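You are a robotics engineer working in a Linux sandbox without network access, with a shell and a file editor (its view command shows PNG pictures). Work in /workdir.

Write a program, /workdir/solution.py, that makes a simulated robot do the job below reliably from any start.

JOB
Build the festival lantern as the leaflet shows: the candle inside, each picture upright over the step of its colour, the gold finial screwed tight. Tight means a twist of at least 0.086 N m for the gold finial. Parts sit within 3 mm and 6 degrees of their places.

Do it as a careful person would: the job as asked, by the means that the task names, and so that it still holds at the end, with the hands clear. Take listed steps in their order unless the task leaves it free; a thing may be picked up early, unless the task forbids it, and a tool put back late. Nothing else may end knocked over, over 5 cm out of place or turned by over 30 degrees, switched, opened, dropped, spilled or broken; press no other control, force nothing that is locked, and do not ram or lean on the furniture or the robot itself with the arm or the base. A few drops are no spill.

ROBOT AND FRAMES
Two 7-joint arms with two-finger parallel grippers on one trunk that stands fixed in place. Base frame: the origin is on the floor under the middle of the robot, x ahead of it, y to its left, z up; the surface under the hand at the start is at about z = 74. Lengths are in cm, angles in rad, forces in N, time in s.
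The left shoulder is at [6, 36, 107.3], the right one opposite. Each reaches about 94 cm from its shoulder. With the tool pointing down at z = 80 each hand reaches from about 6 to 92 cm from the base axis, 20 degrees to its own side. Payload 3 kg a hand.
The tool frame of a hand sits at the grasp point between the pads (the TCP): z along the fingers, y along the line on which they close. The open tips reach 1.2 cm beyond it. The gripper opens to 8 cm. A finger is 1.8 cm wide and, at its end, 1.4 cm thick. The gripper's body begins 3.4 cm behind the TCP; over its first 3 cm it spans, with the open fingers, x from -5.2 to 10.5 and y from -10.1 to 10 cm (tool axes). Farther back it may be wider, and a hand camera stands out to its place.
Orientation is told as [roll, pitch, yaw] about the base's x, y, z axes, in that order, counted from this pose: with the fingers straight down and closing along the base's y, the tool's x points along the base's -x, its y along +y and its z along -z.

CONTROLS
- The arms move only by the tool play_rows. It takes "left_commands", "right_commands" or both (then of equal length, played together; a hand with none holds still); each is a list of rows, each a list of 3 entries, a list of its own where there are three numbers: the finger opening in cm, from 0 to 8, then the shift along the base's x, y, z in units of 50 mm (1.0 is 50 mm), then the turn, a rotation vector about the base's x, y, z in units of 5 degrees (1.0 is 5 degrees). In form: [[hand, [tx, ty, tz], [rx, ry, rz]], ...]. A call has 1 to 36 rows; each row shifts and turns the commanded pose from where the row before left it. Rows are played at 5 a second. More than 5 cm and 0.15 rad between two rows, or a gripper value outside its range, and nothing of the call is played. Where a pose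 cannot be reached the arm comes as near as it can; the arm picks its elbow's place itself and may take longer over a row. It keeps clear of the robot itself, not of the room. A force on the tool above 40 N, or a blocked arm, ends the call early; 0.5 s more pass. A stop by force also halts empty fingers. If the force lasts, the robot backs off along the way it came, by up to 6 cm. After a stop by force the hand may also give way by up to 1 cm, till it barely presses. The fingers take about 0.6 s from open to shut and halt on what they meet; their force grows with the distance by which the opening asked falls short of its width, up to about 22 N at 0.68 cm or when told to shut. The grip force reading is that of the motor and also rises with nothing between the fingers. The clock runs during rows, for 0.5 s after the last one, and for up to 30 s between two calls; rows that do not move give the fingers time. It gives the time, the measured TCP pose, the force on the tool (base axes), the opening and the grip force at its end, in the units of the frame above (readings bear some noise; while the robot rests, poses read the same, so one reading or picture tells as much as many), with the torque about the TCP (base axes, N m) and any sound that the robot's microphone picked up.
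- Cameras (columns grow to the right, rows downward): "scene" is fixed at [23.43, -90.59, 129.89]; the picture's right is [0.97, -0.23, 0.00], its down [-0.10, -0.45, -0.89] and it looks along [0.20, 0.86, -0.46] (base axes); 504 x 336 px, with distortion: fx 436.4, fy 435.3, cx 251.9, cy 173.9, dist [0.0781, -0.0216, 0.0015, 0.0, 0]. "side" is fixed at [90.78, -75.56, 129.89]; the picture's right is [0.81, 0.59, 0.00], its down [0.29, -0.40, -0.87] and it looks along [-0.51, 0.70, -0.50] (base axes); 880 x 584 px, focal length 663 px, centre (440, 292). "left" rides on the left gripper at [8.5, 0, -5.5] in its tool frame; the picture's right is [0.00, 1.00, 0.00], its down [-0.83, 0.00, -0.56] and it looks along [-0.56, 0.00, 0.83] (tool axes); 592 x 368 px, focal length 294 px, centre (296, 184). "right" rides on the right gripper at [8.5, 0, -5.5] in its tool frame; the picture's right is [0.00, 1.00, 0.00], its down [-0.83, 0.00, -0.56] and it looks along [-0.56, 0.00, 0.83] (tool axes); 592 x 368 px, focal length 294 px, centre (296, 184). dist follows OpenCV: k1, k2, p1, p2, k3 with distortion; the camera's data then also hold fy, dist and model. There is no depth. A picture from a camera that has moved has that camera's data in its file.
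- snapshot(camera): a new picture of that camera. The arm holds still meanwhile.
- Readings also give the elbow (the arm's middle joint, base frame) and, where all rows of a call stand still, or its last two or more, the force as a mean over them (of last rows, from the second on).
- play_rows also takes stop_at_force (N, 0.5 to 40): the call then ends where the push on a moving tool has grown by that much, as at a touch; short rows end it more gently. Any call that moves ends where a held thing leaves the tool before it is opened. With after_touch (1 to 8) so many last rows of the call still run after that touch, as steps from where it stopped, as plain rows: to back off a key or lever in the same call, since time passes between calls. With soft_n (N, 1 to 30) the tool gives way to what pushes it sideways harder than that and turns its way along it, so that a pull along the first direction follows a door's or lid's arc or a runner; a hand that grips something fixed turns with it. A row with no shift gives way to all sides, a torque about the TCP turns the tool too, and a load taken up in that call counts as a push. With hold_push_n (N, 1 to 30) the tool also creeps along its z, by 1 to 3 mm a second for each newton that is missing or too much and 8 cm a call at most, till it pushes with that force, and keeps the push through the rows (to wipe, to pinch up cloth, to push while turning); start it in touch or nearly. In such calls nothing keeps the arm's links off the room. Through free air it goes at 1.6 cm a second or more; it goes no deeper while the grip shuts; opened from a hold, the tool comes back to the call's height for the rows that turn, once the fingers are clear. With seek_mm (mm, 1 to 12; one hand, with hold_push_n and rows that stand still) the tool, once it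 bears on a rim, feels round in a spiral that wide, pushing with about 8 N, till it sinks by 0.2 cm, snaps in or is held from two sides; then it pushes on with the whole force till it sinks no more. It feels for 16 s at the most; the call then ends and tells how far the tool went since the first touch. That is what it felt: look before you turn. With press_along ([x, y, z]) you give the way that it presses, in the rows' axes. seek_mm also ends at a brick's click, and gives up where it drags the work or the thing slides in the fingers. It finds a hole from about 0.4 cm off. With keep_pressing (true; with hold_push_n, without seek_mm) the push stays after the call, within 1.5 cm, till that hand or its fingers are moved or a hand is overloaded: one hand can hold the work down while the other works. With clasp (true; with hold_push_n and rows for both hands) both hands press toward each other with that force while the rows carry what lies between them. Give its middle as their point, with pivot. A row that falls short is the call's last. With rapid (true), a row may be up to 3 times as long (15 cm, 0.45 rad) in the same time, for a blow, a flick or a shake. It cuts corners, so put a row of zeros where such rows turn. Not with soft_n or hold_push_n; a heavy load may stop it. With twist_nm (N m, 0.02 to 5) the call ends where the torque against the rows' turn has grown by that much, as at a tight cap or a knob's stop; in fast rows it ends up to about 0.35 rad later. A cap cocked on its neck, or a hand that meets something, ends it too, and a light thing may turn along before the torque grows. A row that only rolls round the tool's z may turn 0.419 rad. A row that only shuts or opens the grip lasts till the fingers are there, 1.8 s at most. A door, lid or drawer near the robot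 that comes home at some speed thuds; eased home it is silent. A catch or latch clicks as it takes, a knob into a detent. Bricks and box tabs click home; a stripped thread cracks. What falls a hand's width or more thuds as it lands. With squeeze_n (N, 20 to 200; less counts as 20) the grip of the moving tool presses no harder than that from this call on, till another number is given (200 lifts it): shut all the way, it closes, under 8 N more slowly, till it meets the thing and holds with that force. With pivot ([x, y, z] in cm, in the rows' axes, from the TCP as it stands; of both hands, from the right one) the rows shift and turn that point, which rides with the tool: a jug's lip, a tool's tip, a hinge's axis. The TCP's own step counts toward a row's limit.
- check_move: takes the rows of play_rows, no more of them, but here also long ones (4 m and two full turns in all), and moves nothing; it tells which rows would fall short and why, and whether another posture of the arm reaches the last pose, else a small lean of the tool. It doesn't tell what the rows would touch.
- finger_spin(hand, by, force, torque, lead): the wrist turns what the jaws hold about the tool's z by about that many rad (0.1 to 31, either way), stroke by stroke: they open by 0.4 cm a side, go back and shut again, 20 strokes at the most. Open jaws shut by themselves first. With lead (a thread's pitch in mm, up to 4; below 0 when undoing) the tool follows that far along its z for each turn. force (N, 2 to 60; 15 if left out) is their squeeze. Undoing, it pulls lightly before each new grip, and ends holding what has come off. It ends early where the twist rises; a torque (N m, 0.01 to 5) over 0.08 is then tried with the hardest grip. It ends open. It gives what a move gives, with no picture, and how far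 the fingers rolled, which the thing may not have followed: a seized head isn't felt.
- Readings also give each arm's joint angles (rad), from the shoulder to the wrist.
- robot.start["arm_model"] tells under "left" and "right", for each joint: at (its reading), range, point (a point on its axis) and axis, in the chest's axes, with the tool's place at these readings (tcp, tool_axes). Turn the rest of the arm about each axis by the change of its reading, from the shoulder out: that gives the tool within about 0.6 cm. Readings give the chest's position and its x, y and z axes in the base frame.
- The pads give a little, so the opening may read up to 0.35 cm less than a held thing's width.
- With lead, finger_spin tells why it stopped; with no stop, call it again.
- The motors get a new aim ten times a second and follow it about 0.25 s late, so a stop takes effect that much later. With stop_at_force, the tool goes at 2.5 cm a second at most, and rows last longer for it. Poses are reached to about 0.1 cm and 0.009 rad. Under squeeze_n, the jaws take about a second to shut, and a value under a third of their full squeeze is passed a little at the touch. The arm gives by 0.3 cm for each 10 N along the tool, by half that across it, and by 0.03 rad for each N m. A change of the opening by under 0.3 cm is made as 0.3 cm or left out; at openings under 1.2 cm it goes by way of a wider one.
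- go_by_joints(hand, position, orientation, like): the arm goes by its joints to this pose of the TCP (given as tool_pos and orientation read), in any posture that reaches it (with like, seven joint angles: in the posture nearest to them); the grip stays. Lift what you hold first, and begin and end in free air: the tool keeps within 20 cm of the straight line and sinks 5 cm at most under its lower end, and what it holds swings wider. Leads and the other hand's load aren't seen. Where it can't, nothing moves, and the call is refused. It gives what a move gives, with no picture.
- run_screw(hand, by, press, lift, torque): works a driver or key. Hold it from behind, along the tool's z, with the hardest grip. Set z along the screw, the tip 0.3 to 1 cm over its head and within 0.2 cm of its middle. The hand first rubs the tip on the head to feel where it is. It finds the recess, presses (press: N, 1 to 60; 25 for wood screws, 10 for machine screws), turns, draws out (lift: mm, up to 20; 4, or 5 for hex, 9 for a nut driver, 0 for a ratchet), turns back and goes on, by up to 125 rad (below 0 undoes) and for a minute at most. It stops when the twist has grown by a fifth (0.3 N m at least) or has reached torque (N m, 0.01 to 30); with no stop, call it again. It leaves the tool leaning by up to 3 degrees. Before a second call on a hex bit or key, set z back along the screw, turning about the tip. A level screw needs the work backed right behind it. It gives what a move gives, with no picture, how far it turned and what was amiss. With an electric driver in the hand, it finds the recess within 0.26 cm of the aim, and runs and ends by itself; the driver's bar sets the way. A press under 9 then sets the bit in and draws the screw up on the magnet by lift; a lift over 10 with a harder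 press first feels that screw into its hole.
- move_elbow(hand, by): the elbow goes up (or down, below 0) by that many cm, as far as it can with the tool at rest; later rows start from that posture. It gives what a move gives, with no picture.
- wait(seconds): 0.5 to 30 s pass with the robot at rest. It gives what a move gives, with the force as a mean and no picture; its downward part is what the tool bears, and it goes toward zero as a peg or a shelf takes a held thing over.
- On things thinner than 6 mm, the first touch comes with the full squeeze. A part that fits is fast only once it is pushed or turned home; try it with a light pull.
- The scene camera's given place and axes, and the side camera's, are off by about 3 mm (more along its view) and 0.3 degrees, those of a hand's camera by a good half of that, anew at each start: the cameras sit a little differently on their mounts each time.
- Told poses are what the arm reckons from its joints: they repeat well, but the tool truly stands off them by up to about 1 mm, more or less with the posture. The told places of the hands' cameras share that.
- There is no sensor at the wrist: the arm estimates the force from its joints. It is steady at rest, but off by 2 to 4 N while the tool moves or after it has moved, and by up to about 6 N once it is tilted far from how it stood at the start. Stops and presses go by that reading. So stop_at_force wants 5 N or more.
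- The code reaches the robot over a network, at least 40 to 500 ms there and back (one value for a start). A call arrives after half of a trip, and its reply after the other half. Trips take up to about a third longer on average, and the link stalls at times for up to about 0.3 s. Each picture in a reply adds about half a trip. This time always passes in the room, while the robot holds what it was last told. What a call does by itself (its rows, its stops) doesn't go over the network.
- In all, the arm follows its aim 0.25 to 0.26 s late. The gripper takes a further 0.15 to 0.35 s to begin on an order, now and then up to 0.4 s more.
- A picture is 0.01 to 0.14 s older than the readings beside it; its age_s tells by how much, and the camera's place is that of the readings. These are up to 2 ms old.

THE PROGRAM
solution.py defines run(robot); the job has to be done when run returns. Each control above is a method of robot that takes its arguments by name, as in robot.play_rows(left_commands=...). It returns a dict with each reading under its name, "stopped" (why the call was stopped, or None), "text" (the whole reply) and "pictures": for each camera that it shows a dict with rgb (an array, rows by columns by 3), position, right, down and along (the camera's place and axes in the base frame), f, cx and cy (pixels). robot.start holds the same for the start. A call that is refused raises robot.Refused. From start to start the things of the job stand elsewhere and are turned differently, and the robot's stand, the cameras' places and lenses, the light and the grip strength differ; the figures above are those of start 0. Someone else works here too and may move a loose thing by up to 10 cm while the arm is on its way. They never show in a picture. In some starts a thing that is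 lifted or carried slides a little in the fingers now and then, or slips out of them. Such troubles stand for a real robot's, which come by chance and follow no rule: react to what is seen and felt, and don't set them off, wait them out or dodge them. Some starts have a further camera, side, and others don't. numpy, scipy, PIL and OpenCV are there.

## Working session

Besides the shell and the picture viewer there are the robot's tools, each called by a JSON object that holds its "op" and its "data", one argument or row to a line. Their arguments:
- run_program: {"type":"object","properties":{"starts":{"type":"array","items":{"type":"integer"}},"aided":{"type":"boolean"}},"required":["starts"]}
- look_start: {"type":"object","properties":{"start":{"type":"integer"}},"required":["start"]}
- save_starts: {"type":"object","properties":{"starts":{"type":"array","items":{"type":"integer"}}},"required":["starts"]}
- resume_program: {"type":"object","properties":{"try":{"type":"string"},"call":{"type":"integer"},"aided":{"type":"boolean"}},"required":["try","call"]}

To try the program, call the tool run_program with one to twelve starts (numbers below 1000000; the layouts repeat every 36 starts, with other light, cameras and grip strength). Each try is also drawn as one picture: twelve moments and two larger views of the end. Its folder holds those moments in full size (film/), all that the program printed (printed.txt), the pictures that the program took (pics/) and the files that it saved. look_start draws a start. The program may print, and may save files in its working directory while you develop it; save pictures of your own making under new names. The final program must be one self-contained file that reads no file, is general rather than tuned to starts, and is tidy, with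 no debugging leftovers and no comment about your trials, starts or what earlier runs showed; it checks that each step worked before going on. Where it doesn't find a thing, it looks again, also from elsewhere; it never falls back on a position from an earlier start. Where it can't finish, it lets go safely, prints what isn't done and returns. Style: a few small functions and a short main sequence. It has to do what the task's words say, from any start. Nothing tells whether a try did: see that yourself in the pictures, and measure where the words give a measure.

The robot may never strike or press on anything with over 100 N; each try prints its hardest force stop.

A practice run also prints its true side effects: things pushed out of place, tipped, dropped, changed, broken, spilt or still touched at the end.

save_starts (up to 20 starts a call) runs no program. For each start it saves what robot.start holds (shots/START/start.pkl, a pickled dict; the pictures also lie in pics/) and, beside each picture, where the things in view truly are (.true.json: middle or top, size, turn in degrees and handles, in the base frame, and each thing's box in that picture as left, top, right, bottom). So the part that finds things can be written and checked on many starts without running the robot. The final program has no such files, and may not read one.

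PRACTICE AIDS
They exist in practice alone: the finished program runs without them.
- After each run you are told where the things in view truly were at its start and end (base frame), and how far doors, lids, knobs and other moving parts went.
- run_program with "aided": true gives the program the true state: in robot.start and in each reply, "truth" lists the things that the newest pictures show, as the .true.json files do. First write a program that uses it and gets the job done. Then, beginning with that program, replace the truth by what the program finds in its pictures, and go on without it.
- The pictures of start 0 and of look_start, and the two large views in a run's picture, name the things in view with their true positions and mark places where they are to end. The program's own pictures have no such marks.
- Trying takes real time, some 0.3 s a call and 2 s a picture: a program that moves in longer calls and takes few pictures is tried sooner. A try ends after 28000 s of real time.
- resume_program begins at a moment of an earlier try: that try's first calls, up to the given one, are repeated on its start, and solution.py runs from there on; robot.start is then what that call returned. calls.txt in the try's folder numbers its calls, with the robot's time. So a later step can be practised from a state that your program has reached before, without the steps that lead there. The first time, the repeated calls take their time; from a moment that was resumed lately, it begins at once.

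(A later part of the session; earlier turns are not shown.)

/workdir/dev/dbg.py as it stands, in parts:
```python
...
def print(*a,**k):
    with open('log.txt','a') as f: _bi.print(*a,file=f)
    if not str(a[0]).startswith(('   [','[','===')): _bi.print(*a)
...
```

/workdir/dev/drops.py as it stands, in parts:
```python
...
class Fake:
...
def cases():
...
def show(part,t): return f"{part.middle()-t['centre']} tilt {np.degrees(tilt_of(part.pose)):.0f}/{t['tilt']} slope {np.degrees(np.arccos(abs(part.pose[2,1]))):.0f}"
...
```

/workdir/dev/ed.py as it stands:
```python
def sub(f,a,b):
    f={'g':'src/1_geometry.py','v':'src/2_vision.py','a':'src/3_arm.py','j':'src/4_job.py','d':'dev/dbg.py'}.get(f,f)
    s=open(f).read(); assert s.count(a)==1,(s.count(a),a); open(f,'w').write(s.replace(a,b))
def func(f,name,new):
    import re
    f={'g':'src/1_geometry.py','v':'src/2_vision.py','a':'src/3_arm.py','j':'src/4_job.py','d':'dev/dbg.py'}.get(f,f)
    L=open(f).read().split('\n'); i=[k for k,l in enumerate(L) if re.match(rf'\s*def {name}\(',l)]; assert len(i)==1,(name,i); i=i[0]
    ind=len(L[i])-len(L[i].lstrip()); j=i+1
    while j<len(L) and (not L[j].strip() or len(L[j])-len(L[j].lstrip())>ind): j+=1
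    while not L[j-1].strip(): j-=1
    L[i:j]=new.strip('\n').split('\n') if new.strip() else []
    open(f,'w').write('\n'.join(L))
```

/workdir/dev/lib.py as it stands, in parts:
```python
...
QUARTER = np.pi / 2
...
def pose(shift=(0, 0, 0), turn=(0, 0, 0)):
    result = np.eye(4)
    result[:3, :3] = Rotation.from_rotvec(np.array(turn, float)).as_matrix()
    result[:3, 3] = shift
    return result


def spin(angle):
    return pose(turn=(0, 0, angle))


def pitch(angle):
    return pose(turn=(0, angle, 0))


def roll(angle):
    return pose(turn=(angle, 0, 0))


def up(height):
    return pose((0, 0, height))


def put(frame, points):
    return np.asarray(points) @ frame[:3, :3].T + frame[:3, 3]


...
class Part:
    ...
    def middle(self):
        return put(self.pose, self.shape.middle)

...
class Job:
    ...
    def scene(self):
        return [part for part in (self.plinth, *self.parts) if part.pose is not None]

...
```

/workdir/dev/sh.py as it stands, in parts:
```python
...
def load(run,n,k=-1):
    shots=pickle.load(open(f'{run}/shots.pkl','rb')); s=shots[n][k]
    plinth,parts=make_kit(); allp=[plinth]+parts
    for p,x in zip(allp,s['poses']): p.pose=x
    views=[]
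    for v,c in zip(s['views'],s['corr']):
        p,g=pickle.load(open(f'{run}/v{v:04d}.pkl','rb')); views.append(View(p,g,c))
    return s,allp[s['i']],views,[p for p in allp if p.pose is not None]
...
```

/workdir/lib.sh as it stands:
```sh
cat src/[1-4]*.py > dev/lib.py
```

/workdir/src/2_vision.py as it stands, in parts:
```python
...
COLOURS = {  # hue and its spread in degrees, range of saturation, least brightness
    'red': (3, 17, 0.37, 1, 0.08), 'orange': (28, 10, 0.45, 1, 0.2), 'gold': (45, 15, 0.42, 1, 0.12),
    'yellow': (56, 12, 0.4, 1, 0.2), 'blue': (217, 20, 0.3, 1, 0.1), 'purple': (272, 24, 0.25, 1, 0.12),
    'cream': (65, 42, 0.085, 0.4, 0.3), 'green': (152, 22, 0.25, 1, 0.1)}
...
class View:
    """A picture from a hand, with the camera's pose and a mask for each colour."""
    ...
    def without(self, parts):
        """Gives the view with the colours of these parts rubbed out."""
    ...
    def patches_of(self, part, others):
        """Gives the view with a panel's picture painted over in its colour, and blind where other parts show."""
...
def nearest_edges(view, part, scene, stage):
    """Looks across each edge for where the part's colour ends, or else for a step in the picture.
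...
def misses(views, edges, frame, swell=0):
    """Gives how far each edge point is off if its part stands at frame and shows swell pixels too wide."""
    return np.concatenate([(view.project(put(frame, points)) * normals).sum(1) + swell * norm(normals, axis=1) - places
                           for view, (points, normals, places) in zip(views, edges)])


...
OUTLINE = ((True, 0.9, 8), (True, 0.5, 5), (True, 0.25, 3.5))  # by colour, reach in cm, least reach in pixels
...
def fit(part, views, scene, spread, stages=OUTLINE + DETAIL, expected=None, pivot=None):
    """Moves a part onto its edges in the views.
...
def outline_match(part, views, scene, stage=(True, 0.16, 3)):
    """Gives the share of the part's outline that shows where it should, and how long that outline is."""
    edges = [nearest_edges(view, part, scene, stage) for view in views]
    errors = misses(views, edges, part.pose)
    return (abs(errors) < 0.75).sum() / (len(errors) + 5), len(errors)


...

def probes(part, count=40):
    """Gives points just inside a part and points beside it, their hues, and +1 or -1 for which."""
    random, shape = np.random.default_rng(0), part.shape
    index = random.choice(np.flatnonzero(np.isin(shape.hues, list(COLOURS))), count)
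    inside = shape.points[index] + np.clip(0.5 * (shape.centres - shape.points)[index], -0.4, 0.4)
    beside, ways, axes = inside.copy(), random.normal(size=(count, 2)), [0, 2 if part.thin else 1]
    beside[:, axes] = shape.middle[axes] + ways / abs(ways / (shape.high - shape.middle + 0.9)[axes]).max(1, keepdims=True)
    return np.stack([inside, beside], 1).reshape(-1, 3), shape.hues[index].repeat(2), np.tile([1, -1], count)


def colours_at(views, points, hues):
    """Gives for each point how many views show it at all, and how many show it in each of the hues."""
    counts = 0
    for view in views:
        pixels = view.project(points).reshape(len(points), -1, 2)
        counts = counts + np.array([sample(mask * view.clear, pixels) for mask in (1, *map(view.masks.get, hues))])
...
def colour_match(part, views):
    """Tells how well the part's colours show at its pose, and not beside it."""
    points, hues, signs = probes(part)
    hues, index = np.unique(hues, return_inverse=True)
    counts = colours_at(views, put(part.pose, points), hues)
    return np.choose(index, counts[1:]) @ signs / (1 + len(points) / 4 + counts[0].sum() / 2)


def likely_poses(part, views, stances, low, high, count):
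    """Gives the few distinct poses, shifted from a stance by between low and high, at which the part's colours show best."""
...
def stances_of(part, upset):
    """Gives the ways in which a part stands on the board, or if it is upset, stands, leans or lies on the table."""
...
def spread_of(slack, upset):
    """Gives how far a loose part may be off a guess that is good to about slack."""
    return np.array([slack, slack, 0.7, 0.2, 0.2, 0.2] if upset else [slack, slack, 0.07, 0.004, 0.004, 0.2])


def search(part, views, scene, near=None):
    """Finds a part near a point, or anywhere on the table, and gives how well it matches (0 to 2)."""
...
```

```bash
cd /workdir && cat > dev/x.py <<'E'
from drops import *
def rough(part,vs):
    p,h,s=probes(part); c=colours_at(vs,put(part.pose,p),h[:1]); v=c[1]/(c[0]+.5); return f'in {v[s>0].mean():.2f} out {v[s<0].mean():.2f} seen {c[0].mean():.1f}'
T={'0:purple':roll(-.49),'33:orange':roll(.1),'0:orange':roll(-.49)@pitch(QUARTER),'9:orange':spin(.19)@roll(-.12)}
for name,j,part,views,t in cases():
    if name not in T: 
        continue
    sc=j.scene(); o=[x for x in sc if x is not part]; rest=[v.without(o) for v in views[:4]]; pa=[v.patches_of(part,o) for v in rest]
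    part.pose=pose(t['centre'])@T[name]@pose(-part.shape.middle); print(name,'true',rough(part,pa)); fit(part,rest,sc,spread_of(1,True),OUTLINE+OUTLINE[-1:]); print('   ',show(part,t),outline_match(part,rest,sc),colour_match(part,pa)); keep=part.pose
    for part.pose in likely_poses(part,pa,stances_of(part,True),(16,-52,0),(88,54,4),4): print('  ',rough(part,pa),show(part,t))
    part.pose=keep
E
python dev/x.py
```

```text
0:purple true in 0.35 out 0.00 seen 1.5
    [-0.15  0.03  0.02] tilt 28/28 slope 62 (np.float64(0.6178010471204188), 186) 0.4711019497112329
   in 0.54 out 0.04 seen 1.9 [-1.1 -1.4  0.6] tilt 90/28 slope 33
   in 0.60 out 0.09 seen 1.8 [-2.1   0.6   2.48] tilt 65/28 slope 58
   in 0.52 out 0.06 seen 2.1 [-1.1   0.6   0.93] tilt 90/28 slope 58
   in 0.52 out 0.06 seen 1.9 [-0.1  -2.4   1.87] tilt 118/28 slope 33
0:orange true in 0.74 out 0.11 seen 1.3
    [-0.1   0.03  0.43] tilt 90/90 slope 62 (np.float64(0.7329545454545454), 171) 0.7436527756100099
   in 0.59 out 0.08 seen 1.6 [-0.7   3.4  -1.32] tilt 83/90 slope 7
   in 0.61 out 0.11 seen 1.6 [ 0.3   2.4  -0.14] tilt 57/90 slope 33
   in 0.58 out 0.13 seen 2.0 [-1.7   3.4  -4.14] tilt 96/90 slope 7
   in 0.46 out 0.04 seen 0.6 [13.3  23.4  -2.14] tilt 57/90 slope 33
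9:orange true in 0.56 out 0.16 seen 1.6
    [ 0.5  -0.33  0.46] tilt 13/7 slope 79 (np.float64(0.5671641791044776), 129) 0.15580556914325053
   in 0.51 out 0.08 seen 1.8 [-6.    4.2   1.98] tilt 65/7 slope 58
   in 0.49 out 0.03 seen 1.7 [ 1.   -3.8   1.37] tilt 118/7 slope 33
   in 0.54 out 0.13 seen 2.3 [-1.   3.2 -2. ] tilt 90/7 slope 85
   in 0.47 out 0.03 seen 1.6 [ 1.  -3.8  1.2] tilt 106/7 slope 33
33:orange true in 0.67 out 0.39 seen 2.0
    [-0.27  0.03  0.14] tilt 5/6 slope 85 (np.float64(0.8888888888888888), 94) 0.27957852981281767
   in 0.44 out 0.04 seen 0.6 [11.8  29.7  -0.19] tilt 60/6 slope 85
   in 0.58 out 0.11 seen 1.5 [-3.2  3.7 -0.9] tilt 90/6 slope 33
   in 0.52 out 0.07 seen 1.6 [ 0.8  -2.3   0.32] tilt 42/6 slope 58
   in 0.47 out 0.00 seen 1.8 [22.8  46.7   0.98] tilt 65/6 slope 58
```

```bash
cd /workdir && cat > dev/y.py <<'E'
from ed import *
func('v','probes','''
def probes(part, count=40):
    """Gives points just inside a part and points beside it, their hues, and +1 or -1 for which."""
    random, shape = np.random.default_rng(0), part.shape
    index = random.choice(np.flatnonzero(np.isin(shape.hues, list(COLOURS))), count)
    inside = shape.points[index] + np.clip(0.5 * (shape.centres - shape.points)[index], -0.4, 0.4)
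    angles, axes = np.arange(count) * 2 * np.pi / count, [0, 2 if part.thin else 1]
    ways = np.c_[np.cos(angles), np.sin(angles)]
    ways /= abs(ways).max(1, keepdims=True)
    beside, half = inside.copy(), (shape.high - shape.middle)[axes]
    beside[:, axes] = shape.middle[axes] + ways * (half + 0.9)
    if part.thin:
        inside[:, axes] = shape.middle[axes] + ways * (half - np.resize((0.5, 1.5), (count, 1)))
    return np.vstack([inside, beside]), np.tile(shape.hues[index], 2), np.repeat([1, -1], count)
''')
E
python dev/y.py && sh lib.sh && (OMP_NUM_THREADS=1 timeout 500 python dev/drops.py 0 1 6 > log1.txt 2>&1 & OMP_NUM_THREADS=1 timeout 500 python dev/drops.py 7 9 33 > log2.txt 2>&1; wait; cat log1.txt log2.txt); python dev/x.py
```

```text
0:purple   1.30 5s [-0.09  0.02  0.12] tilt 28/28 slope 62 | 1.29 1s [-0.02 -0.16  0.28] tilt 27/28 slope 63
0:orange   1.50 5s [0.   0.04 0.39] tilt 89/90 slope 62 | 1.60 1s [-0.1  -0.05  0.1 ] tilt 90/90 slope 62
0:yellow   1.56 5s [0.03 0.01 0.12] tilt 25/25 slope 65 | 1.68 1s [ 0.04 -0.1   0.08] tilt 25/25 slope 65
1:purple   1.72 5s [0.05 0.16 0.03] tilt 92/93 slope 6 | 1.79 1s [0.05 0.07 0.05] tilt 92/93 slope 6
1:orange   2.02 6s [0.03 0.12 0.24] tilt 89/90 slope 3 | 1.90 1s [0.09 0.13 0.11] tilt 90/90 slope 4
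6:purple   1.76 5s [0.02 0.15 0.11] tilt 85/96 slope 6
6:orange   1.74 5s [0.26 0.02 0.29] tilt 93/93 slope 6
6:blue     1.89 6s [ 0.15  0.05 -0.13] tilt 89/90 slope 9 | 1.83 1s [ 0.17  0.13 -0.16] tilt 89/90 slope 9
6:yellow   1.77 5s [0.02 0.11 0.17] tilt 90/90 slope 13
7:purple   1.52 5s [-0.1   0.02  0.08] tilt 90/90 slope 74 | 1.67 1s [-0.06  0.07  0.06] tilt 90/90 slope 75
7:orange   0.72 5s [ 4.23 -0.6   7.11] tilt 138/135 slope 88
7:blue     1.87 6s [-0.07  0.09  0.14] tilt 89/90 slope 1 | 1.77 1s [-0.03  0.08  0.23] tilt 89/90 slope 1
9:purple   1.46 5s [-0.02  0.16 -0.08] tilt 165/17 slope 85 | 1.40 1s [ 0.22  0.06 -0.02] tilt 165/17 slope 85
9:orange   1.00 6s [ 0.65 -0.37  0.67] tilt 14/7 slope 78 | 1.31 1s [0.05 0.04 0.08] tilt 7/7 slope 83
9:yellow   1.07 5s [37.75 11.42 78.7 ] tilt 88/90 slope 58
33:purple  1.40 6s [-0.1  -0.02  0.26] tilt 14/13 slope 76 | 1.33 1s [ 0.02 -0.04  0.05] tilt 13/13 slope 77
33:orange  1.27 5s [-0.24  0.06  0.08] tilt 5/6 slope 85 | 1.24 1s [-0.13  0.1   0.13] tilt 6/6 slope 84
33:blue    1.31 6s [0.   0.14 0.23] tilt 112/67 slope 22 | 1.15 1s [-0.07  0.05  0.32] tilt 112/67 slope 22
33:yellow  1.46 5s [-0.05  0.02  0.12] tilt 5/6 slope 85 | 1.44 1s [0.   0.05 0.1 ] tilt 6/6 slope 84
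0:purple true in 0.65 out 0.00 seen 1.8
    [-0.15  0.03  0.02] tilt 28/28 slope 62 (np.float64(0.6178010471204188), 186) 0.7246384602978334
   in 0.56 out 0.08 seen 1.9 [-0.1   0.6   0.93] tilt 90/28 slope 58
   in 0.59 out 0.04 seen 1.7 [-0.1   0.6   0.65] tilt 32/28 slope 58
   in 0.57 out 0.08 seen 1.9 [-1.1   0.6  -0.07] tilt 90/28 slope 58
   in 0.62 out 0.14 seen 1.5 [-0.1  -0.4   3.82] tilt 42/28 slope 58
0:orange true in 0.80 out 0.14 seen 1.6
    [-0.1   0.03  0.43] tilt 90/90 slope 62 (np.float64(0.7329545454545454), 171) 0.7609447171948988
   in 0.74 out 0.01 seen 1.5 [0.3  0.4  1.73] tilt 90/90 slope 58
   in 0.69 out 0.15 seen 1.6 [0.3  0.4  1.28] tilt 65/90 slope 58
   in 0.63 out 0.12 seen 1.6 [0.3  0.4  0.28] tilt 65/90 slope 58
   in 0.63 out 0.10 seen 1.5 [0.3  0.4  2.46] tilt 115/90 slope 58
9:orange true in 0.55 out 0.15 seen 1.7
    [ 0.5  -0.33  0.46] tilt 13/7 slope 79 (np.float64(0.5671641791044776), 129) 0.4140002640728841
   in 0.50 out 0.07 seen 1.2 [0.   0.2  1.87] tilt 90/7 slope 74
   in 0.54 out 0.14 seen 1.8 [0.   0.2  0.85] tilt 5/7 slope 85
   in 0.51 out 0.09 seen 1.4 [ 0.    0.2  -0.13] tilt 90/7 slope 74
   in 0.50 out 0.11 seen 1.3 [0.   0.2  0.83] tilt 119/7 slope 74
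33:orange true in 0.78 out 0.41 seen 2.0
    [-0.27  0.03  0.14] tilt 5/6 slope 85 (np.float64(0.8888888888888888), 94) 0.42598060741884847
   in 0.46 out 0.09 seen 1.5 [-0.2 -2.3 -3.9] tilt 90/6 slope 33
   in 0.41 out 0.07 seen 1.8 [-0.2  -0.3  -0.31] tilt 16/6 slope 74
   in 0.45 out 0.02 seen 1.6 [-0.2  -2.3  -5.72] tilt 90/6 slope 7
   in 0.46 out 0.02 seen 1.6 [-0.2  -1.3  -2.44] tilt 57/6 slope 33
```

```bash
cd /workdir && cat > dev/x.py <<'E'
from drops import *
FLIP=up(10.5)@pitch(np.pi)
def bulge(part,views,scene,stage):
    edges=[nearest_edges(v,part,scene,stage) for v in views]; e=misses(views,edges,part.pose); P=np.vstack([x[0] for x in edges])
    cut=(abs(P[:,2]-.2)<.15)&np.isfinite(e); 
    return f'{np.nanmedian(e)-np.median(e[cut]):5.2f}/{cut.sum():2d}' if cut.any() else '     -  '
def both(part,views,sc):
    p=part.pose; r=''
    for stage in ((True,.3,3),(False,.3,3)):
        for part.pose in (p,p@FLIP): r+=' '+bulge(part,views,sc,stage)
        r+=' |'
    part.pose=p; return r
if sys.argv[1]=='a':
  for name,j,part,views,t in cases():
    if t['centre'][0]<28: continue
    search(part,views,j.scene(),np.array(t['centre'])); print(f'{name:10s}',both(part,views[4:],j.scene()),both(part,views[2:4],j.scene()),show(part,t),flush=True)
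else:
  for d in sorted(glob.glob('runs/033*')+glob.glob('runs/042*')):
    sh=pickle.load(open(d+'/shots.pkl','rb')); j=Job(Fake(0))
    for n,l in sh.items():
        for e in l:
            if 'panel' in e['name'] and len(e['views'])==2:
                for p,q in zip([j.plinth]+j.parts,e['poses']): p.pose=q
                part=j.parts[e['i']-1]; vs=[View(*pickle.load(open(f'{d}/v{k:04d}.pkl','rb')),c) for k,c in zip(e['views'],e['corr'])]
                print(d[5:],n,e['name'][:4],both(part,vs,j.scene()))
E
OMP_NUM_THREADS=1 python dev/x.py a > log1.txt 2>&1 & OMP_NUM_THREADS=1 python dev/x.py b 2>&1 | cut -c1-100; wait; cat log1.txt
```

```text
033_start3 142 purp       -    0.40/24 |      -    0.04/30 |
033_start3 170 oran       -    0.35/23 |      -    0.28/30 |
033_start30 154 purp       -    0.15/24 |      -    0.13/30 |
033_start30 182 oran       -    0.11/23 |      -    0.09/30 |
033_start30 207 blue       -    0.20/15 |      -    0.05/29 |
033_start30 236 yell       -    0.14/24 |      -    0.29/30 |
033_start5 134 purp       -    0.16/24 |      -    0.11/30 |
033_start5 161 oran       -    0.25/24 |      -    0.34/30 |
033_start5 188 blue       -    0.18/18 |      -    0.17/30 |
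033_start5 213 yell       -    0.13/24 |      -    0.20/30 |
033_start6 225 purp       -    0.29/24 |      -    0.10/30 |
033_start8 132 purp       -    0.23/24 |      -    0.12/30 |
033_start8 159 oran       -    0.18/24 |      -    0.21/30 |
033_start8 184 blue       -    0.08/11 |      -    0.08/29 |
033_start8 209 yell       -    0.26/24 |      -    0.30/30 |
042_start0 152 purp       -    0.30/24 |      -    0.34/30 |
042_start0 180 oran       -    0.35/24 |      -    0.26/30 |
042_start0 209 blue       -    0.18/24 |      -    0.16/36 |
042_start0 225 yell       -    0.19/21 |      -    0.19/30 |
042_start1 179 purp       -    0.16/24 |      -    0.23/30 |
042_start1 207 oran       -    0.14/24 |      -    0.23/30 |
042_start1 234 blue       -    0.11/18 |      -    0.06/18 |
042_start33 134 purp       -    0.16/23 |      -    0.28/30 |
042_start33 164 oran       -    0.19/24 |      -    0.38/29 |
042_start33 193 blue       -    0.21/24 |      -    0.13/36 |
042_start33 223 yell       -    0.16/24 |      -    0.14/30 |
042_start6 143 purp       -    0.18/24 |      -    0.20/28 |
042_start6 171 oran       -    0.34/21 |      -    0.14/28 |
042_start6 178 oran       -    0.12/24 |      -    0.19/29 |
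042_start6 209 blue       -    0.24/22 |      -    0.14/27 |
042_start6 237 yell       -    0.13/24 |      -    0.10/29 |
042_start7 140 purp       -    0.18/24 |      -    0.11/30 |
042_start7 167 oran       -    0.19/24 |      -    0.16/30 |
042_start7 172 oran       -    0.17/24 |      -    0.22/30 |
042_start7 199 blue       -    0.17/24 |      -    0.15/30 |
042_start7 228 yell       -    0.18/11 |      -    0.12/15 |
042_start9 136 purp       -    0.06/24 |      -    0.04/30 |
042_start9 163 oran       -    0.13/24 |      -    0.12/30 |
042_start9 193 blue       -        -   |      -   -0.11/17 |
042_start9 198 yell       -    0.17/24 |      -    0.03/30 |
0:purple    -0.02/ 6  0.43/12 | -0.03/12  0.67/12 |  -0.57/ 6  0.33/24 | -0.30/ 6  0.33/38 | [-0.05 -0.03  0.16] tilt 28/28 slope 62
0:orange     0.04/18      -   | -0.01/24      -   |  -0.11/24  0.14/17 |  0.02/36  0.03/23 | [-0.12 -0.    0.11] tilt 90/90 slope 62
0:yellow     0.00/12  0.58/12 | -0.02/12  0.75/12 |   0.01/12 -0.71/12 |  0.08/12  0.17/24 | [ 0.03 -0.08  0.09] tilt 25/25 slope 65
1:purple    -0.10/24  0.29/24 |  0.00/30  0.37/24 |  -0.11/18  0.24/18 | -0.00/30  0.35/18 | [ 0.07  0.09 -0.04] tilt 92/93 slope 7
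1:orange     0.01/24  0.24/24 | -0.03/30  0.36/24 |  -0.13/24  0.10/24 | -0.06/36  0.26/24 | [0.09 0.13 0.13] tilt 90/90 slope 5
6:blue      -0.01/18  0.37/24 | -0.01/24  0.35/24 |  -0.01/18  0.18/24 |  0.05/18  0.29/24 | [ 0.15  0.11 -0.1 ] tilt 90/90 slope 9
7:purple    -0.06/24      -   | -0.05/36      -   |  -0.05/14  0.10/18 | -0.06/30  0.05/24 | [-0.09  0.05  0.11] tilt 90/90 slope 75
7:blue       0.01/18  0.34/24 | -0.01/24  0.35/30 |  -0.08/24  0.14/18 | -0.05/24  0.16/18 | [-0.04  0.09  0.15] tilt 89/90 slope 1
9:purple    -0.14/ 6  0.22/24 |  0.00/12  0.17/30 |  -0.22/ 6  0.47/24 | -0.27/12  0.31/30 | [0.08 0.07 0.02] tilt 16/17 slope 85
9:orange         -    0.12/24 |      -    0.17/30 |       -    0.29/12 |      -    0.18/24 | [0.06 0.05 0.1 ] tilt 7/7 slope 83
33:purple        -    0.23/24 |      -    0.05/36 |       -    0.18/24 |      -    0.13/39 | [-0.05 -0.05  0.19] tilt 14/13 slope 76
33:orange        -    0.63/11 |      -    0.95/ 7 |       -    0.31/18 |      -    0.20/24 | [-0.13  0.09  0.15] tilt 6/6 slope 84
33:blue      0.25/18  0.19/12 |  0.30/30  0.19/20 |   0.25/24  0.03/12 |  0.33/30  0.01/20 | [-0.    0.11  0.16] tilt 112/67 slope 22
33:yellow        -   -0.05/10 |      -    0.13/12 |       -    0.25/24 |      -   -0.01/36 | [-0.    0.04  0.1 ] tilt 6/6 slope 84
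```

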